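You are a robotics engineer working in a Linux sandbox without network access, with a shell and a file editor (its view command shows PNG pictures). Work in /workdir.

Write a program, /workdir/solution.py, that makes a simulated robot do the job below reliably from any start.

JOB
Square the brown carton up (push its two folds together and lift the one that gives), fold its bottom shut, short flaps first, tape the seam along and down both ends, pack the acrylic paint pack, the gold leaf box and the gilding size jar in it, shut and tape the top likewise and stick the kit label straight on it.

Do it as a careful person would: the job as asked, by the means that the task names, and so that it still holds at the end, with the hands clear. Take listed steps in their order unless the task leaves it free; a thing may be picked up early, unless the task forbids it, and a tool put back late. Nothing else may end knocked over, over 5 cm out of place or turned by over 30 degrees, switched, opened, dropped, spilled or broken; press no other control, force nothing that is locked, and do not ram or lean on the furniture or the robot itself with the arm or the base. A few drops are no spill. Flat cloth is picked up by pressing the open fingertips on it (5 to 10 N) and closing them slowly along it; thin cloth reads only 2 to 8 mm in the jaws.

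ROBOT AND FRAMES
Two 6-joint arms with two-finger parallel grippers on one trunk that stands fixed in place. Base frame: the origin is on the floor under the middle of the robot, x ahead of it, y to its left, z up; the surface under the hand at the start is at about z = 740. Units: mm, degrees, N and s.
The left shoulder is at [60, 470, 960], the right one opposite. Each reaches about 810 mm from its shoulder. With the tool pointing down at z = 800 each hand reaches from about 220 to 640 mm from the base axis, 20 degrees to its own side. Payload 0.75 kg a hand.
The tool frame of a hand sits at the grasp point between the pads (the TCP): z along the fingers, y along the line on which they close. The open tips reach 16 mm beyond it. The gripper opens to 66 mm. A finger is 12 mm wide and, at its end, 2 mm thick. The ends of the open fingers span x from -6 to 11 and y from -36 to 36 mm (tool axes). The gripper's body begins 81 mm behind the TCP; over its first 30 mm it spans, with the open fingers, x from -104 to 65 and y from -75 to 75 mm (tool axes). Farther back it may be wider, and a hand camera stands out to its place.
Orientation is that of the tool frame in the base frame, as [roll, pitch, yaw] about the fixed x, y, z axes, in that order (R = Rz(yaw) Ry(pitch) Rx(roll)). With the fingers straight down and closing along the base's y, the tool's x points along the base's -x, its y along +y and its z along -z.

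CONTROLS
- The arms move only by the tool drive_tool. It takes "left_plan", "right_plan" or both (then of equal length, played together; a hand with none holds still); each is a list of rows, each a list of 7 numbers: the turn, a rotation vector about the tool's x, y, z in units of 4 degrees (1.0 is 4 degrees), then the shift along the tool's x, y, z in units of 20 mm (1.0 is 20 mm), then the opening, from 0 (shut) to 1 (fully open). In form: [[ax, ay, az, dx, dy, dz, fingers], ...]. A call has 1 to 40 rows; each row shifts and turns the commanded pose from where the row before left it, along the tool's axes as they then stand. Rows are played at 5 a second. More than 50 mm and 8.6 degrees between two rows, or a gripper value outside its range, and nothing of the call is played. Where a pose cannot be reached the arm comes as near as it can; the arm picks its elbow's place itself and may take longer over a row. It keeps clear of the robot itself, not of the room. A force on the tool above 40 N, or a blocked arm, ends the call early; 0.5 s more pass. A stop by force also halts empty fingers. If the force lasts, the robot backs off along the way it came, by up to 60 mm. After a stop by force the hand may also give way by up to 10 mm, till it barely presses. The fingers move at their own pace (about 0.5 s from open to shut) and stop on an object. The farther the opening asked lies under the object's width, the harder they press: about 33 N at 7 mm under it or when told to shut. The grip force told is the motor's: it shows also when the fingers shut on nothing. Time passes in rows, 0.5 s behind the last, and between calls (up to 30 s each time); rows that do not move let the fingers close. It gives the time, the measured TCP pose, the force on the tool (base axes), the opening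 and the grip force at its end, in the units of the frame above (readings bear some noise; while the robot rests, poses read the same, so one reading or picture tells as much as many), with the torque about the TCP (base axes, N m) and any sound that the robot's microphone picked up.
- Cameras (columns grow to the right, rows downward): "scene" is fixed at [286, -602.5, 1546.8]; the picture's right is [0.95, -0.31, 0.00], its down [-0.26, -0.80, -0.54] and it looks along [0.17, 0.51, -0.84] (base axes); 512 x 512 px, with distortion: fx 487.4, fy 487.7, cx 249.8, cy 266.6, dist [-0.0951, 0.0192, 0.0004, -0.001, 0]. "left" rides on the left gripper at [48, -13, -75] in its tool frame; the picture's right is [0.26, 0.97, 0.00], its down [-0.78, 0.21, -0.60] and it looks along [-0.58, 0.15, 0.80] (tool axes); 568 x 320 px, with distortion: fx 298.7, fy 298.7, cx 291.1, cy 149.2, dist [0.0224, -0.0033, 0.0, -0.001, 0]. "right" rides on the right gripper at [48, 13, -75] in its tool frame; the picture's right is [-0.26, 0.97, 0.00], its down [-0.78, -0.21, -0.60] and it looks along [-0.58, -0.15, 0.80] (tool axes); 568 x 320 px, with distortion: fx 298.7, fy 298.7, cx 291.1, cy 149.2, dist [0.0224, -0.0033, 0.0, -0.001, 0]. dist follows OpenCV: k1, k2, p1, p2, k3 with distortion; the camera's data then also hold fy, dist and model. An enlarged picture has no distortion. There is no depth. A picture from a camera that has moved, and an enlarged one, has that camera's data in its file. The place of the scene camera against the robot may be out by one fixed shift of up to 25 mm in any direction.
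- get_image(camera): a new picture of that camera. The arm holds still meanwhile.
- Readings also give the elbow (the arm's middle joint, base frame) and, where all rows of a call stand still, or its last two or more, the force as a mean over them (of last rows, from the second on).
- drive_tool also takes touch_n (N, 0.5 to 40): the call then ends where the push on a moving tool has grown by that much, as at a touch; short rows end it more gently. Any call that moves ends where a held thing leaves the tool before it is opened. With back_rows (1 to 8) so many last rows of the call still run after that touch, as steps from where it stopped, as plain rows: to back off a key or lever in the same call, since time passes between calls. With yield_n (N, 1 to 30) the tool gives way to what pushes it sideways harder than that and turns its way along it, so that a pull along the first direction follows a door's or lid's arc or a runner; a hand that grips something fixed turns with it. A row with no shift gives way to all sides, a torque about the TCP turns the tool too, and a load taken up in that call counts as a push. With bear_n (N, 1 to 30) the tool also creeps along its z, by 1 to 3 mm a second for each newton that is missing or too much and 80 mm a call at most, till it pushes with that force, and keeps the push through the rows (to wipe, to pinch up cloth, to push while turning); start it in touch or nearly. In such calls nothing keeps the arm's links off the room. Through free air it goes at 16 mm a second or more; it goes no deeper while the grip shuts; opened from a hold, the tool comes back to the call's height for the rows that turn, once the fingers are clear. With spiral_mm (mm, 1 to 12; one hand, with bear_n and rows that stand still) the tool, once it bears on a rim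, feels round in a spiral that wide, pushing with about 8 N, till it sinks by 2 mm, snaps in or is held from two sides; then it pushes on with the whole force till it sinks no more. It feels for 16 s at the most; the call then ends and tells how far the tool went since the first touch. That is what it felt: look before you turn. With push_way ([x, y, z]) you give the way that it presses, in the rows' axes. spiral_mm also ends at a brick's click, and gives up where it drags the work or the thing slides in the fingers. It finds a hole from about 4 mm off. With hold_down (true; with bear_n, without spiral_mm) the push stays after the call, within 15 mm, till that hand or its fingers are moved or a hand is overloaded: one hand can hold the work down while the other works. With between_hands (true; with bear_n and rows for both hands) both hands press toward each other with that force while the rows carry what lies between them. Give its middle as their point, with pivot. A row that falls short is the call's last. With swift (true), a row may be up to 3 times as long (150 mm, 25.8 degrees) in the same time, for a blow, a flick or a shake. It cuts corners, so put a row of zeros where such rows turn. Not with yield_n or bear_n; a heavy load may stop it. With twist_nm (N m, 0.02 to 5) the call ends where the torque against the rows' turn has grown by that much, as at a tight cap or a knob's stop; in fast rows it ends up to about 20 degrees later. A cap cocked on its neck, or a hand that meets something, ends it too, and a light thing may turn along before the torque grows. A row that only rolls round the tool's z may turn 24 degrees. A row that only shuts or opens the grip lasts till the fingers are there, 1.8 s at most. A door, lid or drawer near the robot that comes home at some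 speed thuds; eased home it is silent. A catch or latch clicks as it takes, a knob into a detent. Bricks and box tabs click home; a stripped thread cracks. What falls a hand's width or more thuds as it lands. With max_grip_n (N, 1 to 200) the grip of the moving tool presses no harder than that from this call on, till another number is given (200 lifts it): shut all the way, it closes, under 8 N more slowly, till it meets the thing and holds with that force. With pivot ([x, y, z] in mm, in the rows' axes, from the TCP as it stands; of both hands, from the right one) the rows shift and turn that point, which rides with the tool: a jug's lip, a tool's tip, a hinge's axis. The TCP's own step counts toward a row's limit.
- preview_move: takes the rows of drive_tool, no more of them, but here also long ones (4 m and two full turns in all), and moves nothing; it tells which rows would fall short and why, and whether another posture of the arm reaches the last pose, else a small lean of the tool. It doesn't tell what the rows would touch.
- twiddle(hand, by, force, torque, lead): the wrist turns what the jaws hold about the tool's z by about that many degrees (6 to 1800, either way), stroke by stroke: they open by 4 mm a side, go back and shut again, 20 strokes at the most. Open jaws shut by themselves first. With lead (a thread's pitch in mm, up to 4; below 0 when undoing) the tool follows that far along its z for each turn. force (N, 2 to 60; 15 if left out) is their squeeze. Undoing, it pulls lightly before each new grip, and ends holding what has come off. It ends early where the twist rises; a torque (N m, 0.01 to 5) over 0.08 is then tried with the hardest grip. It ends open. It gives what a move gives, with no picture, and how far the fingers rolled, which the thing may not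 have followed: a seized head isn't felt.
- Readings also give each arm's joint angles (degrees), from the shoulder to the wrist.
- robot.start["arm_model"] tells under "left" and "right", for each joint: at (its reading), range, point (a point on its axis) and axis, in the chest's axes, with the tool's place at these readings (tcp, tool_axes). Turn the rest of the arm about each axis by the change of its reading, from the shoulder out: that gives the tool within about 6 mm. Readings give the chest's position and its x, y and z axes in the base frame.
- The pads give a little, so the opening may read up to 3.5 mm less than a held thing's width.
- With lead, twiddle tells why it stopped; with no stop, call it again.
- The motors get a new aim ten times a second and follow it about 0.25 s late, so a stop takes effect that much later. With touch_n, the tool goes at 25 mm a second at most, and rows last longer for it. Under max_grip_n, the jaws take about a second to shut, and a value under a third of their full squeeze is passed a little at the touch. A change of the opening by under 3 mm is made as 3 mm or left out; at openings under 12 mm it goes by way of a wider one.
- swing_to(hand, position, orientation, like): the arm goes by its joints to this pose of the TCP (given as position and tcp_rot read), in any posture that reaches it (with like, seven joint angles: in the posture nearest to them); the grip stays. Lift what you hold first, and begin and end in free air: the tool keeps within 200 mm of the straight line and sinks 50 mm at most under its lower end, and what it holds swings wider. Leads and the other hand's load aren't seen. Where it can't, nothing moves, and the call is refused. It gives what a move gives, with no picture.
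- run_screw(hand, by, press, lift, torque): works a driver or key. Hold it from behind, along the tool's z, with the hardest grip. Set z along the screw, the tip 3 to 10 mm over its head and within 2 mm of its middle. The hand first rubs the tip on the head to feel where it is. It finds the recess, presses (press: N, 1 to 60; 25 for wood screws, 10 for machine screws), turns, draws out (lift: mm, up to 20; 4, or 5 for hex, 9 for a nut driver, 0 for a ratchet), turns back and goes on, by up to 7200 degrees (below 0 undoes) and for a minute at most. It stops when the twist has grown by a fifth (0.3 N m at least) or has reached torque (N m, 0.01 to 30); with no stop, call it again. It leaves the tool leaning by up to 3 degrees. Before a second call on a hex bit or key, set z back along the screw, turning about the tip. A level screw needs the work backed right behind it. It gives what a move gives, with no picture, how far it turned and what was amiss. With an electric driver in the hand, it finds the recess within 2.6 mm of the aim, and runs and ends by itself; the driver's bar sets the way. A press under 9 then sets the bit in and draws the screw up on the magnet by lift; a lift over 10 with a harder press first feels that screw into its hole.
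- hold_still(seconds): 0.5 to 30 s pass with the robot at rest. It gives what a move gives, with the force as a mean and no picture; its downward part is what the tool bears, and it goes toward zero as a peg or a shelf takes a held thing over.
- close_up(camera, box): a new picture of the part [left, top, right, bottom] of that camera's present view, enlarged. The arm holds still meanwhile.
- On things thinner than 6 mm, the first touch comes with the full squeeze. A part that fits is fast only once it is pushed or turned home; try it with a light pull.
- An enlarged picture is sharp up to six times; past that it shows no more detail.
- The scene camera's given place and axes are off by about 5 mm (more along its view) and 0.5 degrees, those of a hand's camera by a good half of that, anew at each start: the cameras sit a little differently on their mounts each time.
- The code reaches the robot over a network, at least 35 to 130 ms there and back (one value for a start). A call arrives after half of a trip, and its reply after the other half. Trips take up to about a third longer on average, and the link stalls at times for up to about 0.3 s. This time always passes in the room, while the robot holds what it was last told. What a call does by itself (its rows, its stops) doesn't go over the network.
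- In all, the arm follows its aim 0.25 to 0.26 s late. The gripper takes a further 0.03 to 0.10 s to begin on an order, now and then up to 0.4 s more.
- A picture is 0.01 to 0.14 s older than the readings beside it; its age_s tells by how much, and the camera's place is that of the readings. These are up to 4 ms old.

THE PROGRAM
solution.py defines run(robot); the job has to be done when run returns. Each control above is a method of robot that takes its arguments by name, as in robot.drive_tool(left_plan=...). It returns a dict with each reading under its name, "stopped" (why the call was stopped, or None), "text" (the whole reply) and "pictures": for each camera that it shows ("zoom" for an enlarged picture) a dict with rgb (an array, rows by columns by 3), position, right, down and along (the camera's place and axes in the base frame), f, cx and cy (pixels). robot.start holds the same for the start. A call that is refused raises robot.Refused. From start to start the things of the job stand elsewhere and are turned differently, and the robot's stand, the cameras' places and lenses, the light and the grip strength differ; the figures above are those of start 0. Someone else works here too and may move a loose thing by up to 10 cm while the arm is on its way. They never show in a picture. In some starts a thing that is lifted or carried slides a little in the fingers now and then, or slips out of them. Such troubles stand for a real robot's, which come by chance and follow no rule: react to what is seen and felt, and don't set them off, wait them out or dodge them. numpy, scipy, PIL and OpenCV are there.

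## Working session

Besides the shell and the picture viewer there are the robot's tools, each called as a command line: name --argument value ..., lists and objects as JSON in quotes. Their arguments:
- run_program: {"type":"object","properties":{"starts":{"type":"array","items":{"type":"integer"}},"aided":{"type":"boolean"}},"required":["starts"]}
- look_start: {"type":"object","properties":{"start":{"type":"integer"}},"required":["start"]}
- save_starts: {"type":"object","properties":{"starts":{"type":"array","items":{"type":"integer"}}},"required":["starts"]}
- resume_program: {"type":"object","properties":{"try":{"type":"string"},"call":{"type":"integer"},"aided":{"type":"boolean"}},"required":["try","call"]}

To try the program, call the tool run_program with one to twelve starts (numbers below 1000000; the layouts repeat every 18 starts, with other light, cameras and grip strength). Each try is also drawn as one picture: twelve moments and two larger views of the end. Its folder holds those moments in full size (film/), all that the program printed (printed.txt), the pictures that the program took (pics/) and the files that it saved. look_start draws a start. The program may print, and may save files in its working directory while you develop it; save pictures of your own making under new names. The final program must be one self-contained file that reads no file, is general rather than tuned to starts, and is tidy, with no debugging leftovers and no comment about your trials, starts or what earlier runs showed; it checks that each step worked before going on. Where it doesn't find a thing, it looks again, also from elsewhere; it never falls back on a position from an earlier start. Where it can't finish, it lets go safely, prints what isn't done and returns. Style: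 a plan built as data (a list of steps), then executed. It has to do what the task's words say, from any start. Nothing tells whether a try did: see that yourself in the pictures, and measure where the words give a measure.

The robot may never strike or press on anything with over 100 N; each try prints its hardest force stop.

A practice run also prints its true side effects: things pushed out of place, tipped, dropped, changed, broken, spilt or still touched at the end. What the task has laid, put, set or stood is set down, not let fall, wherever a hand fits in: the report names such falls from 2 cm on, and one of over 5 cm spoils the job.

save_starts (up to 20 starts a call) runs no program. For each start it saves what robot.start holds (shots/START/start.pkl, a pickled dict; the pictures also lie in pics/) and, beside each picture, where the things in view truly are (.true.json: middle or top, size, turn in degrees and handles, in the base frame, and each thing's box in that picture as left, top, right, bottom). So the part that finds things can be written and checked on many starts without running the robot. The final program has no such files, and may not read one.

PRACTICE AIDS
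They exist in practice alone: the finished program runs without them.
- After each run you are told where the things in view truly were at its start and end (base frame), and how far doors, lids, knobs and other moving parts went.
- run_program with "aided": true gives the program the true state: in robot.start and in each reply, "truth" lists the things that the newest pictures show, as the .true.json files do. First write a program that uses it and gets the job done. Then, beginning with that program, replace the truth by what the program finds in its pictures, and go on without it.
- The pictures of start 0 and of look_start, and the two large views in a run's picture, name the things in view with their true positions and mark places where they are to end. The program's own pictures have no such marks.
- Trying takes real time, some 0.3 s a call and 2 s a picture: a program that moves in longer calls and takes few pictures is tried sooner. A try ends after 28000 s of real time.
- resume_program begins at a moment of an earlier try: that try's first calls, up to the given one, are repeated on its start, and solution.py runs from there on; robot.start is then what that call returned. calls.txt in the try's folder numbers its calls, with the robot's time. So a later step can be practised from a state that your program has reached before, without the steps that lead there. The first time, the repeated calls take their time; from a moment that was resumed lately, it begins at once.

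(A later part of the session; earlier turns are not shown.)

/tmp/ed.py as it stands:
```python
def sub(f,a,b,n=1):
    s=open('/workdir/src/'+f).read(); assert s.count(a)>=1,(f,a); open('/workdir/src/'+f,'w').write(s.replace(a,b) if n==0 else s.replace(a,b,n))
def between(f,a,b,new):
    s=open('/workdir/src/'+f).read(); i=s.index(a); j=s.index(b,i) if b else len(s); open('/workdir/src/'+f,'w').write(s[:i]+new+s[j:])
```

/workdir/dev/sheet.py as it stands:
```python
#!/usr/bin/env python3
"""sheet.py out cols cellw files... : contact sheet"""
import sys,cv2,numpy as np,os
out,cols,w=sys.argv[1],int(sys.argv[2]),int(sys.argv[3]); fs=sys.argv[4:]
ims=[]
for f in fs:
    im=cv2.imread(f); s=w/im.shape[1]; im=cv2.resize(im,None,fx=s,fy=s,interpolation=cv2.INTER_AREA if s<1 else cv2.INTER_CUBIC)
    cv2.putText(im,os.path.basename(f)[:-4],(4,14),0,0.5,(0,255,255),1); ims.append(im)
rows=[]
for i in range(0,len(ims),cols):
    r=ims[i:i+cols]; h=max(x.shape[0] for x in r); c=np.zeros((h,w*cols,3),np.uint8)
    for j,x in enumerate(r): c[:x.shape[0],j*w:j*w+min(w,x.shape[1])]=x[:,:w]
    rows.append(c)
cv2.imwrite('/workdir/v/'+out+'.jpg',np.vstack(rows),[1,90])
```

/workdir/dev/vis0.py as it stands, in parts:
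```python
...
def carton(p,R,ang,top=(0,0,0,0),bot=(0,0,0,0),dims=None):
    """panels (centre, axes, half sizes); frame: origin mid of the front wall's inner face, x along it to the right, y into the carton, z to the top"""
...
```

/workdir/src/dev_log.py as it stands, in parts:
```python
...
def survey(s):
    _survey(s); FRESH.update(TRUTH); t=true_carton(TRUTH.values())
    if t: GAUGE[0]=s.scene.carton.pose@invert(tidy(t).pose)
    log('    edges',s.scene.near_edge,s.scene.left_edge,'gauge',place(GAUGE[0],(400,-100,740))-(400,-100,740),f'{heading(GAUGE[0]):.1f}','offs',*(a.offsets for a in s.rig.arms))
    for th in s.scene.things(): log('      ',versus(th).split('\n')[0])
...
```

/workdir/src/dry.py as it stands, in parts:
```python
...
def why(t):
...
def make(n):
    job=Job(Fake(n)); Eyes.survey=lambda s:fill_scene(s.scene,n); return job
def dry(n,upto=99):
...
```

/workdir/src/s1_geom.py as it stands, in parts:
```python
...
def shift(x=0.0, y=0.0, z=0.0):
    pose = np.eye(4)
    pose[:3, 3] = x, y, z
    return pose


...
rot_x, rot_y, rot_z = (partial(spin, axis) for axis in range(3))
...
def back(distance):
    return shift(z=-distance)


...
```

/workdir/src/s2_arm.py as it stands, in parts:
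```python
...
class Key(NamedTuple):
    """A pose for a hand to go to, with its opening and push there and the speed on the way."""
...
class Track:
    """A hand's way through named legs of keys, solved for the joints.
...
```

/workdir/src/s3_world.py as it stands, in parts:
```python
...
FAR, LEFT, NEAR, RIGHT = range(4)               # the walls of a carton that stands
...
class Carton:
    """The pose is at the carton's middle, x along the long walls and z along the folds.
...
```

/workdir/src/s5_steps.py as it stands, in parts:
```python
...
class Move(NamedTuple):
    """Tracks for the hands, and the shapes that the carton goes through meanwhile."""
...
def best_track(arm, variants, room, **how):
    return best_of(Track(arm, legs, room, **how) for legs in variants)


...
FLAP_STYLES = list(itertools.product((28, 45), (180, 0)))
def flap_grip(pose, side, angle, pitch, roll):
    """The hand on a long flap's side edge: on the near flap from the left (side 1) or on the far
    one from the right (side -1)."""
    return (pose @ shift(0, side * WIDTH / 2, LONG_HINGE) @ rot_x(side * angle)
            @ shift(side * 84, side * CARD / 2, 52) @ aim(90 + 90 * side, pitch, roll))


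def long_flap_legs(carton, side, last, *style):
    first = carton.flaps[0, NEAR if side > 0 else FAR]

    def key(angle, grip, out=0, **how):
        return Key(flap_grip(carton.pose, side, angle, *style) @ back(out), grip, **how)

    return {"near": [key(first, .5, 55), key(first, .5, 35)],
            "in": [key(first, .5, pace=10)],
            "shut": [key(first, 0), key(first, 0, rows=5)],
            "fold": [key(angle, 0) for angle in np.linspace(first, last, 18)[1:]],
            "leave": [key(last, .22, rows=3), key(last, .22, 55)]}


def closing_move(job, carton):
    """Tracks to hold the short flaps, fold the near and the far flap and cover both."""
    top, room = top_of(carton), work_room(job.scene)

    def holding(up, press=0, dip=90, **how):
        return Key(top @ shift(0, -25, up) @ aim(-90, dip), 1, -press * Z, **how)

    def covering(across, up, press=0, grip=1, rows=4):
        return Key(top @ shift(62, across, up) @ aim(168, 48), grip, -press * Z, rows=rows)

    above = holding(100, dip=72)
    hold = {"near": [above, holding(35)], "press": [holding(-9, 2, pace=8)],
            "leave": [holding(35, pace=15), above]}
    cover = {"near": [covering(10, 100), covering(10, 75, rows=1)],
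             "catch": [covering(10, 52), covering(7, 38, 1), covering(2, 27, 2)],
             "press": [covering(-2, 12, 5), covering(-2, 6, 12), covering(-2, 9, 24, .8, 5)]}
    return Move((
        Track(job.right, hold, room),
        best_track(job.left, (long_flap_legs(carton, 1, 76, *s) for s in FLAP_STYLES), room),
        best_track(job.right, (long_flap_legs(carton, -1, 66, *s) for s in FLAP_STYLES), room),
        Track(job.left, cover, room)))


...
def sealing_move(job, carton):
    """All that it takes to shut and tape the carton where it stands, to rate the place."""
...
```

```bash
cd /workdir/src; cat dev_common.py dev_log.py dry.py off.py; cat /tmp/ed.py; cat /tmp/r2.py
```

```text
# ============================================================ development overlay
import json, glob, pickle, sys, types, time, os
np.set_printoptions(precision=1, suppress=True, linewidth=220)
EDGE = [210,300,215,230,278,275,275,272,245,280,278,215,280,235,272,262,282,245]
LEFT_EDGE = [440,500,470,365,450,490,500,500,480,420,500,370,380,430,370,400,500,480]
LEAF = [685,775,605,680,730,725,728,690,695,755,735,655,728,690,728,712,675,690]
HUB = [(478,-527,22),(554,-472,38),(495,-405,27),(466,-470,-12),(522,-499,11),(569,-372,23),(519,-466,17),(546,-341,3),(487,-438,13),(535,-567,-8),(532,-430,29),(461,-646,-1),(519,-550,12),(455,-503,10),(566,-594,2),(504,-558,13),(523,-476,7),(491,-488,-5)]
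CAL = {8:{'right':vec(-0.45,-0.49,0.79,0.71,-0.83,-1.02),'left':vec(-0.82,-0.12,0.14,2.3,0.44,1.24)},13:{'right':vec(-0.52,-0.89,1.04,0.73,-0.91,-0.36),'left':vec(0.55,0.19,-0.46,-3.3,2.12,1.6)}}
WALLS = ('front','right','back','left')
def kabsch(P,Q):
    a,b=P.mean(0),Q.mean(0); U,_,Vt=np.linalg.svd((Q-b).T@(P-a)); T=np.eye(4); T[:3,:3]=U@np.diag([1,1,np.linalg.det(U@Vt)])@Vt; T[:3,3]=b-T[:3,:3]@a
    return T
def true_carton(things, old=None):
    T={t['name']:t for t in things}; g=lambda n:T.get('brown carton'+n)
    an=[t['now'] if w!='back' else 180-t['now'] for w in WALLS[1:] if (t:=g(f' {w} wall'))]
    fl=np.array([[(g(f' {w} {e} flap') or {}).get('now',np.nan) for w in WALLS] for e in('bottom','top')],float)
    if old is not None: fl=np.where(np.isnan(fl),old.flaps,fl)
    c=Carton(np.eye(4),an[0] if an else (old.shear if old else FLAT),np.nan_to_num(fl)); pan=c.boxes(); P,Q=[],[]
    for i,w in enumerate(WALLS):
        for j,n in enumerate((f' {w} wall' if i else '',f' {w} bottom flap',f' {w} top flap')):
            if g(n): P.append(origin(pan[3*i+j].pose)); Q.append(g(n)['centre'])
    if len(P)<3 or np.linalg.svd(np.array(P)-np.mean(P,0))[1][1]<10: return None
    c.pose=kabsch(np.array(P),np.array(Q,float)); return c
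def tidy(c):
    if abs(c.pose[2,2])>.7:
        c=c.upright(); return replace(c,pose=shift(*origin(c.pose))@rot_z(heading(c.pose)))
    if c.pose[2,1]>0:
        b=c.base; return replace(Carton.lying(shift(*origin(b)[:2],TABLE)@rot_z(heading(b)),c.shear),flaps=c.flaps)
    return c
def foot(t): return shift(*t['centre'][:2],t['foot_top_z'][0])@rot_z(t['yaw'])
def layout_things(n):
    T={}
    for f in glob.glob(f'/workdir/shots/{n}/pics/*.true.json'):
        for t in json.load(open(f))['things']: T[t['name']]=t
    return T
def fill_scene(scene,n):
    T=layout_things(n); t=T.get('brown carton') or dict(centre=[505,-75],yaw=-128)
    scene.carton=Carton.lying(shift(*t['centre'][:2],TABLE)@rot_z(t['yaw']+90),FLAT)
    if 'brown carton' not in T and true_carton(T.values()): scene.carton=tidy(true_carton(T.values()))
    for it in scene.items: it.pose=foot(T[it.name])
    t=T['kit label']; scene.feeder.pose=shift(*t['centre'][:2],TABLE)@rot_z(t['yaw']+90)@shift(26)
    x,y,a=HUB[n]; scene.gun.pose=shift(x,y,TABLE+GUN_HEIGHT)@rot_z(a)@shift(*-ROLL)
    scene.near_edge,scene.left_edge=EDGE[n],LEFT_EDGE[n]; scene.unseen=[]
    scene.leaflet.pose=shift(LEAF[n],-175,TABLE)
def layout_of(start):
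    T={t['name']:t for t in start['truth']}; score=[]
    for n in range(18):
        L=layout_things(n); score.append(np.mean([np.linalg.norm(vec(*L[k]['centre'])-T[k]['centre']) for k in T if k in L and 'centre' in T[k]]))
    return int(np.argmin(score))
def show(c):
    if abs(c.pose[2,2])>.7:
        c=c.upright(); return f"up {origin(c.pose)} az {heading(c.pose):.1f} tilt {np.degrees(np.arccos(min(1,c.pose[2,2]))):.0f} sh {c.shear:.0f} fl {c.flaps[0].round()} {c.flaps[1].round()}"
    return f"ly {origin(c.pose)} x {c.pose[:3,0]*100} z {c.pose[:3,2]*100} sh {c.shear:.0f} fl {np.abs(c.flaps).max(1).round()}"

def draw(p,boxes,others,scale=1.):
    im=cv2.undistort(p.shot['rgb'],p.lens,vec(*p.shot.get('dist',[0]*5)))[...,::-1].copy(); im[p.shown<.5,0]=np.minimum(im[p.shown<.5,0],200)+40
    im=cv2.resize(im,None,fx=scale,fy=scale,interpolation=cv2.INTER_CUBIC)
    o=outline_of(boxes,origin(p.pose),4,others); pts=place(invert(p.pose),o.on(boxes)); n=o.normals@p.pose[:3,:3]
    for c in set(o.colours):
        k=o.colours==c; off,found,vis=p.find_edges(c,pts[k],n[k],4)
        for uv,a,f,v in zip(p.pixels(pts[k]),off,found,vis):
            if v: cv2.circle(im,tuple((((uv+.5)*scale-.5)*16).round().astype(int).tolist()),24,(0,255,0) if f and abs(a)<3 else (0,255,255) if f else (0,0,255),-1,cv2.LINE_AA,4)
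    return im
def strip(ims,h=320): return np.hstack([cv2.resize(i,(int(i.shape[1]*h/i.shape[0]),h),interpolation=cv2.INTER_AREA) for i in ims])


# ---- logging and checkpoints
CFG = json.load(open('/workdir/src/cfg.json'))
T0=time.time(); LOGF = open('log.txt','w'); NCALL=[0]; LAST={}; TRUTH={}
def log(*a): print(*a,file=LOGF,flush=True)
_call=Rig.call
def call(self,control,**k):
    if NCALL[0]==CFG.get('calls'): NCALL[0]+=1; raise RuntimeError('enough')
    NCALL[0]+=1; r=_call(self,control,**k); LAST.update(r)
    for t in r.get('truth') or []:
        if r.get('pictures'): TRUTH[t['name']]=FRESH[t['name']]=t
    for l in r['text'].split('\n'):
        if l.startswith('heard'): log('     ',l)
    if r.get('stopped'): log('      STOP',r['stopped'])
    return r
Rig.call=call
def status(a):
    e=invert(a.target)@a.pose
    return f"{a.name[0]} {origin(a.pose).round().astype(int)} e{origin(a.pose)-origin(a.target)} r{np.linalg.norm(turn_of(e)):.1f} F{np.round(LAST.get(a.name+'_force',[0])).astype(int)} w{a.width:.1f}"+(f' q{a.joints.round().astype(int)} dq{(a.joints-a.row[:6]).round().astype(int)}' if CFG.get('q') else '')
_play=Rig.play
def play(self,*legs,**o):
    if legs[0].name in CFG.get('split',[]) and len(legs[0].stretches)>CFG.get('chunk',1):
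        k=CFG.get('chunk',1)
        for i in range(0,len(legs[0].stretches),k):
            play(self,*(l._replace(stretches=l.stretches[i:i+k]) for l in legs),**o)
        return
    try: _play(self,*legs,**o)
    finally:
        if legs[0].name not in CFG.get('mute',['near','leave','in','shut','open','above','up']): log(f"  {NCALL[0]:4d} {legs[0].name:8s}",' | '.join(status(l.arm) for l in legs))
    if legs[0].name in CFG.get('snap',[]) : snap(self,legs[0].name)
Rig.play=play
def snap(rig,tag):
    if 'zoom' in CFG and tag not in('carton','items'): r=rig.call('close_up',camera='scene',box=CFG['zoom']); im=r['pictures']['zoom']
    else: r=rig.call('get_image',camera='scene'); im=r['pictures']['scene']
    cv2.imwrite(f'snap_{NCALL[0]:04d}_{tag}.jpg',im['rgb'][...,::-1])
    if r.get('truth'):
        c=true_carton(r['truth'])
        log('       true',*([[t['centre'],t['yaw'],t['tilt']] for t in r['truth'] if t['name'] in CFG['watch']] if 'watch' in CFG else [show(c) if c else None]))
    for h in CFG.get('hands',[]): cv2.imwrite(f'snap_{NCALL[0]:04d}_{tag}_{h}.jpg',rig.call('get_image',camera=h)['pictures'][h]['rgb'][...,::-1])
    return r
_swing=Rig.swing
def swing(self,arm,j): log('      swing',arm.name,arm.joints,j); _swing(self,arm,j)
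Rig.swing=swing
def enc(v):
    if isinstance(v,(Carton,Thing)): return ('@',type(v).__name__,{k:enc(x) for k,x in v.__dict__.items()})
    if isinstance(v,Box): return ('@','Box',v._asdict())
    if isinstance(v,list): return [enc(x) for x in v]
    return v
def dec(v):
    if isinstance(v,tuple) and v and isinstance(v[0],str) and v[0]=='@': return globals()[v[1]](**{k:dec(x) for k,x in v[2].items()})
    if isinstance(v,list): return [dec(x) for x in v]
    return v
def cameras(E): return [E.fixed,*E.hands.values()]
def state(job):
    arms={a.name:{k:(v.__dict__ if k=='load' else v) for k,v in a.__dict__.items()} for a in job.rig.arms}
    return dict(n=NCALL[0],arms=arms,scene={k:enc(v) for k,v in job.scene.__dict__.items()},cams=[(c.error,c.mount,c.table_tone) for c in cameras(job.eyes)],truth=TRUTH,gauge=GAUGE[0])
def save_state(job,name): pickle.dump(state(job),open(name,'wb'))
def load_state(job,name):
    S=pickle.load(open(name,'rb')); NCALL[0]=S['n']; TRUTH.update(S['truth']); GAUGE[0]=S['gauge']
    for a in job.rig.arms:
        for k,v in S['arms'][a.name].items(): setattr(a,k,Load(**v) if k=='load' else v)
    for k,v in S['scene'].items(): setattr(job.scene,k,dec(v))
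    for c,v in zip(cameras(job.eyes),S['cams']): c.error,c.mount,c.table_tone=v
GAUGE=[np.eye(4)]; FRESH={}
def versus(thing):
    if thing.pose is None: return 'none'
    if isinstance(thing,Carton):
        t=true_carton(FRESH.values())
        if t is None: return show(thing)
        t=t.at(GAUGE[0]@t.pose); return show(thing)+'\n             true '+show(t)
    n={'tape gun':'red tape gun','label feeder':'kit label'}.get(thing.name,thing.name); c=origin(thing.boxes()[0].pose if n=='kit label' else thing.pose); s=f'{thing.name} {c[:2]} {heading(thing.pose):.0f}'
    t=FRESH.get(n)
    if t and n!='leaflet': s+=f" err {(c-place(GAUGE[0],t['centre']))[:2]} {wrap(heading(thing.pose)-t['yaw']-90*(n=='kit label')-heading(GAUGE[0]),180) if thing.turns else 0:.1f}"
    return s
FITS=[]; SHOTS=[]
_P=Picture.__init__
def _pinit(s,camera,shot,body):
    _P(s,camera,shot,body); s.shot=shot; s.n=NCALL[0]
    if CFG.get('rec'): pickle.dump(dict(cam=camera.name,shot=shot,body=body,read=s.read),open(f'p{NCALL[0]:04d}.pkl','wb'))
Picture.__init__=_pinit
_refine=Eyes.refine
def refine(s,thing,pictures,*a,**k): r=_refine(s,thing,pictures,*a,**k); FITS.append((r,pictures,s.surroundings(thing))); return r
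Eyes.refine=refine
def spy(name):
    old=getattr(Eyes,name)
    def new(s,thing,*a,**k):
        FITS.clear(); FRESH.clear(); n=NCALL[0]; r='raised'
        try: r=old(s,thing,*a,**k); return r
        finally:
            if FITS:
                last=[f for f in FITS if f[1] is FITS[-1][1]]; b=max(last,key=lambda f:f[0].fit.score); f=b[0].fit
                log(f'    {n:4d} {name} {r} [{f.matched}/{f.shown} d{f.doubt:.1f} n{len(FITS)} p{len(b[1])}]',versus(thing))
                cv2.imwrite(f'look_{n:04d}_{name}.jpg',strip([draw(p,b[0].thing.boxes(),b[2]) for p in b[1][-4:]]))
    setattr(Eyes,name,new)
spy('find'); spy('confirm')
_survey=Eyes.survey
def survey(s):
    _survey(s); FRESH.update(TRUTH); t=true_carton(TRUTH.values())
    if t: GAUGE[0]=s.scene.carton.pose@invert(tidy(t).pose)
    log('    edges',s.scene.near_edge,s.scene.left_edge,'gauge',place(GAUGE[0],(400,-100,740))-(400,-100,740),f'{heading(GAUGE[0]):.1f}','offs',*(a.offsets for a in s.rig.arms))
    for th in s.scene.things(): log('      ',versus(th).split('\n')[0])
Eyes.survey=survey
_cal=Eyes.calibrate
def calibrate(s,*a): r=_cal(s,*a); log('    calibrated',r.fit.matched,r.fit.shown,len(a[1])); return r
Eyes.calibrate=calibrate
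def run(robot):
    import traceback
    first=CFG.get('first',0)
    if CFG.get('from'): robot.start['pictures']=pickle.load(open(f"/workdir/runs/{CFG['from']}/start.pkl",'rb'))['pictures']
    pickle.dump(dict(robot.start),open('start.pkl','wb'))
    job=Job(robot)
    if CFG.get('from'): load_state(job,f"/workdir/runs/{CFG['from']}/ck{first:02d}.pkl")
    try:
        for i,step in enumerate(PLAN[:CFG.get('upto',99)]):
            if i<first: continue
            log(f'== {i} {step.name} (call {NCALL[0]}, t {LAST.get("time",0):.0f}, real {time.time()-T0:.0f})'); step.do(job); save_state(job,f'ck{i+1:02d}.pkl')
            if NCALL[0]>CFG.get('calls',1e9): break
        if 'experiment' in globals(): experiment(job)
        log('end',NCALL[0]); save_state(job,'ck99.pkl')
    except Exception:
        log(traceback.format_exc(limit=-3)); snap(job.rig,'fail')
"""planning dry run: python dry.py layouts [-v]"""
import sys
for f in('s1_geom','s2_arm','s3_world','s4_1pic','s4_2eyes','s5_steps','s6_main','dev_common'): exec(compile(open(f'/workdir/src/{f}.py').read(),f,'exec'))
V='-v' in sys.argv
class Fake:
    class Refused(Exception): pass
    def __init__(s,n): s.start=pickle.load(open(f'/workdir/shots/{n}/start.pkl','rb'))
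ROWS=[0]; NEAR_ARMS=[99,'']; STEP=['']
def drive(self,rows,**o):
    n=len(next(iter(rows.values()))); ROWS[0]+=n+3
    B=[a.balls(rows[a][:,:6],rows[a][:,6]) if a in rows else a.body()[None] for a in self.arms]
    g=ball_gaps(*B).min()
    if g<NEAR_ARMS[0]: NEAR_ARMS[:]=g,STEP[0]
    for a,r in rows.items():
        if np.abs(r[0,:6]-a.row[:6]).max()>36: print('   !! jump',STEP[0],a.name,a.row[:6],r[0,:6])
        a.row=r[-1].copy(); a.read=a.row[:6].copy(); a.width=max(a.row[6]*JAWS,0)
Rig.drive=drive; Rig.wait=lambda s,t:None
for k in('find','confirm'): setattr(Eyes,k,lambda s,*a,**k:True)
_T=Track.__init__
def _init(s,arm,legs,room,*a,**k): s.room=room; _T(s,arm,legs,room,*a,**k)
Track.__init__=_init
def why(t):
    if t.rows is None: return t.arm.name[0]+':reach'
    Q=t.rows[:,:6]; js=joint_spare(Q)
    leg=lambda i:next(n for n,sp in t.spans.items() if i<sp[-1].stop)
    if js<=t.spare+.01:
        m=np.minimum(Q-JOINT_LOW-3,JOINT_HIGH-Q-3); m[:,2]=Q[:,2]-22; m[1:]=np.minimum(m[1:],35-np.abs(np.diff(Q,axis=0))); i,j=np.unravel_index(m.argmin(),m.shape)
        return f'{t.arm.name[0]}:q{j+1}={Q[i,j]:.0f}@{leg(i)}'
    B=t.balls(); i=t.room.gaps(B).argmin(); b=B[i,FIRST_FOREARM_BALL:]; D=np.array([x.distance(b[:,:3])-b[:,3] for x in t.room.boxes]); k,j=np.unravel_index(D.argmin(),D.shape)
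    if D.min()-3>t.spare+.01: return f'{t.arm.name[0]}:table@{leg(i)}'
    return f'{t.arm.name[0]}:box{origin(t.room.boxes[k].pose).round().astype(int)}ball{j}@{leg(i)}'
_f=feasible; LOG=[]
def feasible(o,what):
    if o is not None and (V or o.spare<8): LOG.append(f'{what}: {o.spare:.0f}'+''.join(' '+why(t) for t in getattr(o,'tracks',[o]) if t.spare<8)+(f' lim {o.limit:.0f}' if getattr(o,'limit',99)<8 else ''))
    return _f(o,what)
def make(n):
    job=Job(Fake(n)); Eyes.survey=lambda s:fill_scene(s.scene,n); return job
def dry(n,upto=99):
    job=make(n); t0=time.time(); ROWS[0]=0; NEAR_ARMS[:]=99,''; LOG.clear(); places=[]
    for st in PLAN[:upto]:
        STEP[0]=st.name; t=time.time()
        try: st.do(job)
        except Trouble as e: print(n,'FAIL',st.name,e,LOG); return job
        c=job.scene.carton
        if 'ready' in st.name: places.append((*origin(c.base if c.shear<45 else c.pose)[:2].round().astype(int).tolist(),round(heading(c.pose))))
        if V: print(f'{st.name:30s} {time.time()-t:.1f}s',show(c),LOG); LOG.clear()
    print(n,f'ok {time.time()-t0:.0f}s sim {ROWS[0]/5:.0f}s arms {NEAR_ARMS[0]:.0f} ({NEAR_ARMS[1]})',places,LOG); return job
if __name__=='__main__' and len(sys.argv)>1:
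    for n in (range(18) if sys.argv[1]=='all' else map(int,sys.argv[1].split(','))): dry(n)
"""offline vision helpers"""
import sys,glob,copy
for f in ['s1_geom.py','s2_arm.py','s3_world.py']+sorted(glob.glob('/workdir/src/s4_*.py'))+['dev_common.py']: exec(compile(open(f if f[0]=='/' else '/workdir/src/'+f).read(),f,'exec'))
class Fake:
    class Refused(Exception): pass
    def __init__(s,start): s.start=start
def load(run,calibrated=False):
    D=pickle.load(open(glob.glob(f'/workdir/runs/{run}*/rec.pkl')[0],'rb')); rig=Rig(Fake(D['start'])); E=Eyes(rig,Scene())
    cams={'scene':E.fixed,**{a.name:c for a,c in E.hands.items()}}; P=[]
    def setcal(v):
        rows=v[12:].reshape(5,6).copy(); E.fixed.error=rows[0]
        for i,(a,c) in enumerate(E.hands.items()): a.offsets,c.error=rows[1+i],rows[3+i]
    for r in D['rec']:
        if r['tag'] not in('start','first','cal'): setcal(D['values'])
        c=cams[r['cam']]
        if c.arm: c.arm.read=r['read']
        p=Picture(c,r['shot'],r['body']); p.tag=r['tag']; p.shot=r['shot']; P.append(p)
    if not calibrated: setcal(D['values']*0)
    E.setcal=setcal
    return E,P,D
def sheet(ims,cols,name='a'):
    w=max(i.shape[1] for i in ims); rows=[]
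    for i in range(0,len(ims),cols):
        r=ims[i:i+cols]; c=np.zeros((max(x.shape[0] for x in r),w*cols,3),np.uint8)
        for j,x in enumerate(r): c[:x.shape[0],j*w:j*w+x.shape[1]]=x
        rows.append(c)
    cv2.imwrite(f'/workdir/v/{name}.jpg',np.vstack(rows),[1,90])
def free_camera(p,boxes):
    """the picture's own camera correction against the boxes"""
    keep=p.camera.error.copy()
    def sk(v): p.camera.error=keep+v; return boxes
    r=fit([p],sk,vec(30,30,30,5,5,5),(25,14,8,5,3,3),ROBOT_BOXES); sk(r.values); pose=p.pose; p.camera.error=keep
    return pose,r
def sub(f,a,b,n=1):
    s=open('/workdir/src/'+f).read(); assert s.count(a)>=1,(f,a); open('/workdir/src/'+f,'w').write(s.replace(a,b) if n==0 else s.replace(a,b,n))
def between(f,a,b,new):
    s=open('/workdir/src/'+f).read(); i=s.index(a); j=s.index(b,i) if b else len(s); open('/workdir/src/'+f,'w').write(s[:i]+new+s[j:])
import sys; sys.argv=sys.argv[:1]
exec(open('/workdir/src/dry.py').read())
job=make(7); job.eyes.survey(); S=job.scene
for z in (866.5,792.2):
  for x in (365,395):
    for y in (-130,-160,-190,-220):
        row=[]
        for az in (118,124,130,136,142):
            S.carton=c=Carton(shift(x,y,z)@rot_z(az)); m=sealing_move(job,c); t=min(m.tracks,key=lambda t:t.spare); row.append(f'{m.spare:3.0f} {(str(m.tracks.index(t))+why(t) if t.spare<8 else "")[:22]:22s}')
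        print(int(z),x,y,*row)
```

```bash
cd /workdir/runs; cut -c1-230 060_start36/log.txt | sed -n 1,110p
```

```text
== 0 find the things (call 0, t 0, real 0)
      swing left [60.4 15.9 65.7 -0.1 99.6 60.2] [60.4 15.9 65.7 -0.1 99.6 60.2]
      swing right [51.1 12.7 84.8  0.1 83.9 50.8] [51.1 12.7 84.8  0.1 83.9 50.8]
    calibrated 2907 2981 21
    edges 225.0 445.0 gauge [-0.  -1.9  0. ] -0.1 offs [ 0.4 -0.1 -0.1 -0.7 -0.5  0. ] [ 0.9 -0.3  0.3 -2.9 -0.1 -3.1]
       ly [ 431.2 -226.5  746.1] x [ 30.8 -95.1   0. ] z [-95.1 -30.8   0. ] sh 2 fl [0. 0.]
       tape gun [ 459.8 -556. ] 35 err [0.7 1. ] 0.2
       label feeder [537.9 111.5] -13 err [-1.5  0.6] -0.4
       leaflet [ 692.2 -143.3] 3
       acrylic paint pack [327.3 234.2] -8 err [0.7 0.9] -0.5
       gold leaf box [314.9 108.3] -97 err [0.6 1. ] 1.0
       gilding size jar [407.   80.3] 0 err [0.7 0.2] 0.0
== 1 lay the flat carton ready (call 65, t 183, real 220)
      66 confirm False [58/60 d1.0 n1 p2] gold leaf box [314.1 109.9] -98 err [-0.2  2.6] 0.1
      69 confirm True [58/60 d1.0 n1 p2] gold leaf box [314.4 109.8] -98 err [0.1 2.5] -0.2
    79 lift     l [315 109 829] e[ 0.9 -1.2  1. ] r0.4 F[ 0  0 -5] w48.8
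    86 down     l [288 385 759] e[-1.8  0.1  0.2] r0.7 F[-2  1  4] w48.8
      88 find True [50/50 d1.1 n2 p2] gold leaf box [289.7 386.1] -0 err [1.8 1.7] -0.2
      94 confirm True [54/54 d0.9 n1 p2] gilding size jar [406.1  81.3] 0 err [-0.2  1.2] 0.0
   104 lift     l [407  82 836] e[ 0.1  1.5 -1.2] r0.6 F[ 0  0 -6] w46.6
   108 down     l [416 411 768] e[1.3 0.5 0.4] r0.6 F[ 0 -1  6] w46.6
     110 find True [48/50 d1.0 n1 p2] gilding size jar [414.3 409.6] 0 err [0.3 0.5] 0.0
     114 confirm True [200/203 d0.7 n1 p3] ly [ 431.5 -227.   746.1] x [ 31.  -95.1   0. ] z [-95.1 -31.    0. ] sh 2 fl [0. 0.]
             true ly [ 431.3 -226.4  746.4] x [ 30.8 -95.1   0.1] z [-95.1 -30.8   0.1] sh 2 fl [0. 0.]
   121 take     l [ 376 -117  759] e[ 2.  -3.1  5. ] r0.6 F[-3  4  9] w0.0 | r [ 446 -342  756] e[-1.4 -0.1  1.7] r0.2 F[-6 -3 15] w0.0
   122 move     l [356 -91 755] e[ 0.5 -1.5  0.9] r0.3 F[-2  0 -1] w0.0 | r [ 358 -332  758] e[ 3.3 -1.7  4.2] r0.8 F[ 7 -1  3] w0.0
     124 find True [223/234 d0.7 n1 p3] ly [ 378.6 -215.9  746.1] x [  -0.2 -100.    -0. ] z [-100.     0.2    0. ] sh 2 fl [0. 0.]
             true ly [ 378.8 -215.8  746.4] x [  -0.2 -100.     0.1] z [-100.     0.2    0.1] sh 2 fl [0. 0.]
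== 2 square the carton up (call 127, t 297, real 361)
      swing right [ -1.6   3.7 132.9 -24.3   0.6 -77.1] [ -12.2   16.1  131.1 -127.8  -48.   -33.3]
     132 confirm True [233/239 d0.7 n1 p3] ly [ 378.7 -216.   746.1] x [  -0.2 -100.    -0. ] z [-100.     0.2    0. ] sh 2 fl [0. 0.]
             true ly [ 378.8 -215.8  746.3] x [  -0.2 -100.    -0. ] z [-100.     0.2    0.1] sh 2 fl [0. 0.]
   141 down     l [380 -31 742] e[0.7 1.4 0.1] r0.3 F[-6  8  4] w0.0 | r [ 376 -401  748] e[-2.6 -0.9 -1.3] r0.7 F[2 0 3] w0.0
   146 squeeze  l [377 -34 742] e[-2.2  0.6  0.5] r1.0 F[-1 24 10] w0.0 | r [ 376 -397  750] e[-2.6 -0.2  0.2] r0.7 F[ -2 -22   0] w0.0
   147 lift     l [376 -37 743] e[-3.4 -1.6  1. ] r0.8 F[1 0 0] w0.0 | r [ 380 -254  895] e[1.1 0.3 0.8] r0.2 F[-6 -4  2] w0.0
   148 hold     r [ 380 -253  895] e[1.3 1.6 0.7] r0.1 F[-6 -3  7] w0.0
   150 bend     r [ 379 -151  854] e[-0.1 -2.9 -2. ] r0.4 F[-7 -5  3] w0.0
     152 find True [152/162 d1.2 n1 p3] ly [ 381.9 -131.5  818.5] x [   2.7 -100.    -0. ] z [-100.    -2.7    0. ] sh 89 fl [1. 0.]
             true ly [ 381.9 -131.5  818.6] x [   2.7 -100.    -0.2] z [-100.    -2.7    0.1] sh 89 fl [0. 0.]
== 3 stand it bottom up (call 155, t 356, real 420)
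     158 confirm True [120/126 d3.5 n1 p3] ly [ 381.8 -130.7  818.5] x [   3. -100.   -0.] z [-100.   -3.    0.] sh 88 fl [1. 1.]
             true ly [ 381.9 -131.5  818.6] x [   2.7 -100.    -0.2] z [-100.    -2.7    0.1] sh 89 fl [0. 0.]
   164 take     l [348 -23 840] e[-2.8 -1.5 -2.8] r0.3 F[-4  9  4] w48.7 | r [ 355 -242  841] e[-1.6  1.2 -1.1] r0.2 F[-5 -6  5] w46.0
   165 move     l [329 -21 895] e[-1.2  0.5  0.8] r1.0 F[-5  9  7] w48.7 | r [ 439 -210  897] e[-2.2  4.   2.2] r0.8 F[-5 -6  4] w46.0
     166 find True [336/364 d0.6 n2 p3] up [ 367.  -127.1  866.5] az 120.0 tilt 0 sh 89 fl [ 2. -1.  1.  3.] [ 0. -0.  1. -1.]
             true up [ 366.2 -126.8  866.3] az 120.3 tilt 0 sh 90 fl [ 0.  0.  0. -0.] [ 0.  0.  0. -0.]
== 4 fold the short bottom flaps (call 174, t 410, real 465)
     177 confirm True [174/177 d1.0 n1 p3] up [ 366.3 -126.4  866.5] az 119.9 tilt 0 sh 90 fl [ 5. -1.  2.  2.] [-0. -0.  1. -1.]
             true up [ 366.2 -126.8  866.3] az 120.3 tilt 0 sh 90 fl [ 0.  0.  0. -0.] [ 0.  0.  0. -0.]
   186 fold     l [321 -77 893] e[ 1.7 -2.9  2.5] r1.2 F[  8 -15   1] w0.0 | r [ 386 -193  888] e[-2.5  1.8 -2.5] r0.5 F[1 4 6] w0.0
     188 find True [158/166 d1.1 n1 p3] up [ 365.6 -130.4  866.5] az 120.6 tilt 0 sh 89 fl [-0. 76.  1. 76.] [-0.  0.  1. -0.]
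             true up [ 365.4 -131.   866.4] az 121.2 tilt 0 sh 88 fl [ 0. 72.  0. 78.] [ 0.  0.  1. -0.]
== 5 fold the long bottom flaps (call 191, t 472, real 512)
     195 confirm True [165/180 d0.9 n1 p3] up [ 365.6 -130.5  866.5] az 120.6 tilt 0 sh 89 fl [-0. 76.  1. 76.] [-0.  1.  1. -0.]
             true up [ 365.4 -130.9  866.3] az 121.3 tilt 0 sh 88 fl [ 0. 72.  0. 78.] [-0.  0.  1.  0.]
   204 press    r [ 389 -116  912] e[1.5 1.4 3.5] r0.5 F[2 3 6] w65.5
   207 fold     l [305 -72 936] e[ 4.  -1.5  4.3] r1.8 F[-4  2  5] w2.8
   213 fold     r [ 435 -189  942] e[ 2.5 -1.1  2.4] r0.8 F[4 1 4] w2.9
   219 catch    l [332 -79 952] e[ 0.2 -0.9  8. ] r1.0 F[-1 -1  8] w64.6
   221 press    l [334 -73 929] e[-1.2  3.4  3.1] r0.9 F[-3 -1 10] w53.3
     221 find True [152/172 d1.3 n2 p2] up [ 369.6 -125.2  866.5] az 114.7 tilt 0 sh 90 fl [90. 90. 90. 90.] [2. 1. 0. 0.]
             true up [ 370.  -124.   868.6] az 114.9 tilt 1 sh 89 fl [88. 90. 85. 90.] [ 2.  0. -1. -0.]
== 6 tape the bottom (call 227, t 552, real 583)
     228 confirm True [67/90 d1.3 n1 p2] tape gun [ 460.  -555.7] 35 err [0.8 1.3] 0.5
   238 lift     r [ 444 -589  836] e[ 0.   0.  -0.7] r0.2 F[ -1   0 -10] w21.8
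   244 start    r [ 424 -169 1099] e[ 24.6 -35.2  -7.5] r7.1 F[  3 -17   1] w26.9
   252 press    l [394 -48 925] e[-3.4 -1.7 -0.6] r0.4 F[-1 -1  9] w0.0
      heard: rip
   254 finish   r [ 302   98 1004] e[12.7 -8.   6.7] r7.7 F[ 2  8 10] w26.2
      heard: snap
   255 cut      r [ 336   24 1037] e[ 17.1 -17.7  -4.6] r6.9 F[ 4 11  3] w26.2
   262 down     r [ 443 -589  748] e[-0.5 -0.2 -0.7] r0.3 F[ 1 -2  1] w21.8
     264 find True [260/362 d1.1 n14 p10] up [291.  158.1 866.5] az 105.3 tilt 0 sh 88 fl [90. 90. 90. 90.] [-1.  1.  0.  0.]
             true up [290.4 157.3 866.5] az 105.2 tilt 0 sh 87 fl [50. 89. 52. 89.] [-1.  1.  1.  0.]
== 7 lay it on its side (call 289, t 690, real 758)
Traceback (most recent call last):
  File "solution.py", line 1608, in tip_carton
    relocate(job, lift_move, [tipped.moved_to(*p) for p in places(job.scene)], work,
    ~~~~~~~~^^^^^^^^^^^^^^^^^^^^^^^^^^^^^^^^^^^^^^^^^^^^^^^^^^^^^^^^^^^^^^^^^^^^^^^^
  File "solution.py", line 1579, in relocate
    make_way(job, feasible(move, what), planned)
                  ~~~~~~~~^^^^^^^^^^^^
  File "solution.py", line 1440, in feasible
    raise Trouble(f"no room or reach to {what}")
<run_path>.Trouble: no room or reach to turn the carton

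       true up [290.  159.  866.4] az 105.3 tilt 0 sh 87 fl [50. 89. 52. 89.] [-1.  0.  0.  0.]
```

```bash
cd /workdir/src; export OMP_NUM_THREADS=1 OPENBLAS_NUM_THREADS=1
python - <<'P'
exec(open('/tmp/ed.py').read())
between('s5_steps.py','def long_flap_legs','def closing_move','''def long_flap_legs(carton, side, last, pitch, roll, from_above):
    first = carton.flaps[0, NEAR if side > 0 else FAR]

    def key(angle, grip, out=0, up=0, **how):
        return Key(shift(z=up) @ flap_grip(carton.pose, side, angle, pitch, roll) @ back(out), grip, **how)

    return {"near": [key(first, .5, *((0, off - 5) if from_above else (off, 0))) for off in (55, 40)],
            "in": [key(first, .5, pace=10)],
            "shut": [key(first, 0), key(first, 0, rows=5)],
            "fold": [key(angle, 0) for angle in np.linspace(first, last, 18)[1:]],
            "leave": [key(last, .22, rows=3), key(last, .22, 55)]}


''')
sub('s5_steps.py','''    return Move((
        Track(job.right, hold, room),
        best_track(job.left, (long_flap_legs(carton, 1, 76, *s) for s in FLAP_STYLES), room),
        best_track(job.right, (long_flap_legs(carton, -1, 66, *s) for s in FLAP_STYLES), room),
        Track(job.left, cover, room)))''','''    near, far = (best_track(arm, (long_flap_legs(carton, arm.side, last, *style, from_above)
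                                  for from_above in (False, True) for style in FLAP_STYLES), room)
                 for arm, last in ((job.left, 76), (job.right, 66)))
    return Move((Track(job.right, hold, room), near, far, Track(job.left, cover, room)))''')
P
cat > /tmp/r2.py <<'P'
import sys; sys.argv=sys.argv[:1]
exec(open('/workdir/src/dry.py').read())
job=make(7); job.eyes.survey(); S=job.scene
for z in (866.5,792.2):
  for x in (350,370,390):
    for y in (-100,-130,-160,-190):
        row=[]
        for az in (122,128,134,140,146):
            S.carton=c=Carton(shift(x,y,z)@rot_z(az)); m=sealing_move(job,c); t=min(m.tracks,key=lambda t:t.spare); row.append(f'{m.spare:3.0f} {(str(m.tracks.index(t))+why(t) if t.spare<11 else "")[:22]:22s}')
        print(int(z),x,y,*row)
P
time python /tmp/r2.py
```

```text
866 350 -100 -inf 7r:reach               -inf 7r:reach                -0 2r:q3=22@near          -inf 2r:reach               -inf 2r:reach              
866 350 -130 -inf 7r:reach               -inf 7r:reach                 9 7r:q3=31@finish        -inf 2r:reach               -inf 2r:reach              
866 350 -160 -inf 7r:reach                 8 7r:q3=30@finish         12                          2 2r:q3=24@near          -inf 2r:reach              
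866 350 -190   7 7r:q3=29@finish          8 4l:q3=30@leave         -inf 4l:reach               -inf 4l:reach               -inf 2r:reach              
866 370 -100 -inf 7r:reach               -inf 7r:reach               -inf 2r:reach               -inf 2r:reach               -inf 2r:reach              
866 370 -130 -inf 7r:reach               -inf 7r:reach               -inf 2r:reach               -inf 2r:reach               -inf 2r:reach              
866 370 -160 -inf 7r:reach                 7 7r:q3=29@finish          2 2r:q3=24@near          -inf 2r:reach               -inf 2r:reach              
866 370 -190   1 6l:q3=23@near           -1 4l:q3=21@leave         -inf 4l:reach               -inf 2r:reach               -inf 2r:reach              
866 390 -100 -inf 7r:reach               -inf 2r:reach               -inf 2r:reach               -inf 2r:reach               -inf 2r:reach              
866 390 -130 -inf 7r:reach               -inf 2r:reach               -inf 2r:reach               -inf 2r:reach               -inf 2r:reach              
866 390 -160 -inf 7r:reach                 6 7r:q3=28@finish        -inf 2r:reach               -inf 2r:reach               -inf 2r:reach              
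866 390 -190 -inf 6l:reach               -inf 4l:reach               -inf 2r:reach               -inf 2r:reach               -inf 2r:reach              
792 350 -100 -inf 7r:reach                -1 1l:box[-32   0 768]bal  -8 1l:box[-32   0 768]bal  -6 2r:q3=16@near          -inf 2r:reach              
792 350 -130 -inf 7r:reach                -1 1l:box[-32   0 768]bal  -8 1l:box[-32   0 768]bal  -4 1l:q4=-176@fold        -inf 2r:reach              
792 350 -160 -inf 7r:reach                 3 1l:q4=65@fold           -8 1l:box[-32   0 768]bal  -2 1l:q4=-174@leave       -14 1l:q6=29@fold         
792 350 -190  12                          9 1l:q4=45@fold           -8 1l:box[-32   0 768]bal -inf 4l:reach               -inf 4l:reach              
792 370 -100 -inf 7r:reach               -inf 7r:reach                -0 1l:box[-32   0 768]bal -inf 2r:reach               -inf 2r:reach              
792 370 -130 -inf 7r:reach               -inf 7r:reach                -0 1l:box[-32   0 768]bal -inf 2r:reach               -inf 2r:reach              
792 370 -160 -inf 7r:reach                11                         -0 1l:box[-32   0 768]bal  -5 1l:q4=-177@fold        -inf 2r:reach              
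792 370 -190   8 6l:q2=59@press           7 4l:q2=60@leave           1 1l:q4=82@fold          -inf 4l:reach               -inf 4l:reach              
792 390 -100 -inf 7r:reach               -inf 7r:reach               -inf 2r:reach               -inf 2r:reach               -inf 2r:reach              
792 390 -130 -inf 7r:reach               -inf 7r:reach               -inf 2r:reach               -inf 2r:reach               -inf 2r:reach              
792 390 -160 -inf 7r:reach                11 7r:q2=56@finish          7 2r:q3=29@near          -inf 2r:reach               -inf 2r:reach              
792 390 -190   2 6l:q2=65@press           4 4l:q2=63@leave         -inf 4l:reach               -inf 2r:reach               -inf 2r:reach              
real	0m11.393s
user	0m11.144s
sys	0m0.138s
```

```bash
cd /workdir; ls runs/061_start36 runs/062_start36 runs/063_start36 | head -60; ls -t /tmp/*.py | head; ls src/../dev | head -50
```

```text
runs/062_start36:
calls.txt
film
film.png
log.txt
look_0228_confirm.jpg
pics
printed.txt
snap_0232_near.jpg
snap_0232_near_right.jpg
snap_0241_lift.jpg
snap_0241_lift_right.jpg
snap_0245_near.jpg
snap_0245_near_right.jpg
snap_0251_fail.jpg
snap_0251_fail_right.jpg
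solution.py
start.pkl

runs/063_start36:
calls.txt
ck99.pkl
film
film.png
log.txt
pics
printed.txt
snap_0231.jpg
snap_0245.jpg
snap_0247.jpg
snap_0256.jpg
snap_0267.jpg
snap_0269.jpg
snap_0279.jpg
snap_0290.jpg
snap_0292.jpg
snap_0300.jpg
snap_0312.jpg
snap_0314.jpg
snap_0322.jpg
snap_0334.jpg
snap_0336.jpg
snap_0347.jpg
snap_0358.jpg
snap_0360.jpg
solution.py
start.pkl
/tmp/r2.py
/tmp/r1.py
/tmp/x1.py
/tmp/ed.py
/tmp/b4.py
/tmp/a5.py
/tmp/b3.py
/tmp/b2.py
/tmp/b1.py
/tmp/a4.py
007_start13.pkl
007_start8.pkl
col0.py
dry.py
e1.py
e10.py
e11.py
e12.py
e13.py
e14.py
e15.py
e16.py
e17.py
e18.py
e2.py
e3.py
e4.py
e5.py
e6.py
e7.py
e8.py
e9.py
grid.py
gun0.py
gun1.py
kin.py
lay.py
lib0.py
lib1.py
mk.sh
p.sh
s040.pkl
s042.pkl
s043.pkl
s044.pkl
s046.pkl
sheet.py
src_v1
steps0.py
steps1.py
steps2.py
t.py
t2.py
t3.py
t4.py
t5.py
tape0.py
vis0.pyls: cannot access 'runs/061_start36': No such file or directory
```

```bash
cd /workdir; cat /tmp/x1.py; cat runs/063_start36/log.txt | cut -c1-200; python dev/sheet.py a 2 700 runs/062_start36/snap_0232_near_right.jpg runs/062_start36/snap_0241_lift_right.jpg runs/062_start36/snap_0241_lift.jpg runs/063_start36/snap_0247.jpg
```

```text
def experiment(job):
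    rig,right,gun=job.rig,job.right,job.scene.gun
    def truth():
        r=rig.call('get_image',camera='right'); cv2.imwrite(f'snap_{NCALL[0]:04d}.jpg',r['pictures']['right']['rgb'][...,::-1]); return [t for t in r['truth'] if t['name']=='red tape gun'][0]
    for x,dip,z in ((-32,65,-22.5),(-27,65,-25.5),(-25,55,-25),(-24,46,-24),(-34,76,-25.5),(-32,65,-22.5)):
        grip=shift(x,-18,z)@aim(0,dip,180); fetch=Track(right,gun_legs(gun.pose@grip),job.scene.room(gun))
        if fetch.spare<=0: log(x,dip,z,'spare',fetch.spare); continue
        job.approach(fetch); t=truth(); gun.pose=GAUGE[0]@shift(*t['centre'][:2],769)@rot_z(t['yaw'])
        fetch=Track(right,gun_legs(gun.pose@grip),job.scene.room(gun)); job.approach(fetch)
        job.play('in',fetch); rig.settle(right,within=.8); job.play('shut',fetch,max_grip_n=200); F=LAST['right_grip_force']; right.load=gun_load(grip)
        job.play('lift',fetch); t1=truth(); rig.wait(4); t2=truth()
        log(x,dip,z,'grip',F,right.width,'tilt',t1['tilt'],t2['tilt'],'z',t2['centre'][2]-769-(origin(right.pose)[2]-769-z),LAST['right_wrist_torque'])
        job.play('above',fetch); job.play('down',fetch); right.load=Load(); job.play('open',fetch); job.play('leave',fetch)
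-32 65 -22.5 grip 23.0 21.8 tilt 25 25 z -15.7532003121745 [-0.26, 0.1, -0.02]
-27 65 -25.5 grip 22.3 21.8 tilt 16 24 z -16.86240941805852 [-0.23, 0.09, -0.04]
-25 55 -25 grip 23.2 21.8 tilt 15 15 z -9.74383038659846 [-0.28, 0.11, -0.05]
-24 46 -24 grip 22.9 21.8 tilt 6 6 z -3.5509195842080317 [-0.2, 0.14, 0.13]
-34 76 -25.5 grip 23.6 21.8 tilt 9 28 z -19.28722414073536 [-0.12, 0.17, -0.03]
-32 65 -22.5 grip 22.8 21.8 tilt 25 25 z -17.683388814341015 [-0.27, 0.22, -0.03]
end 364
```

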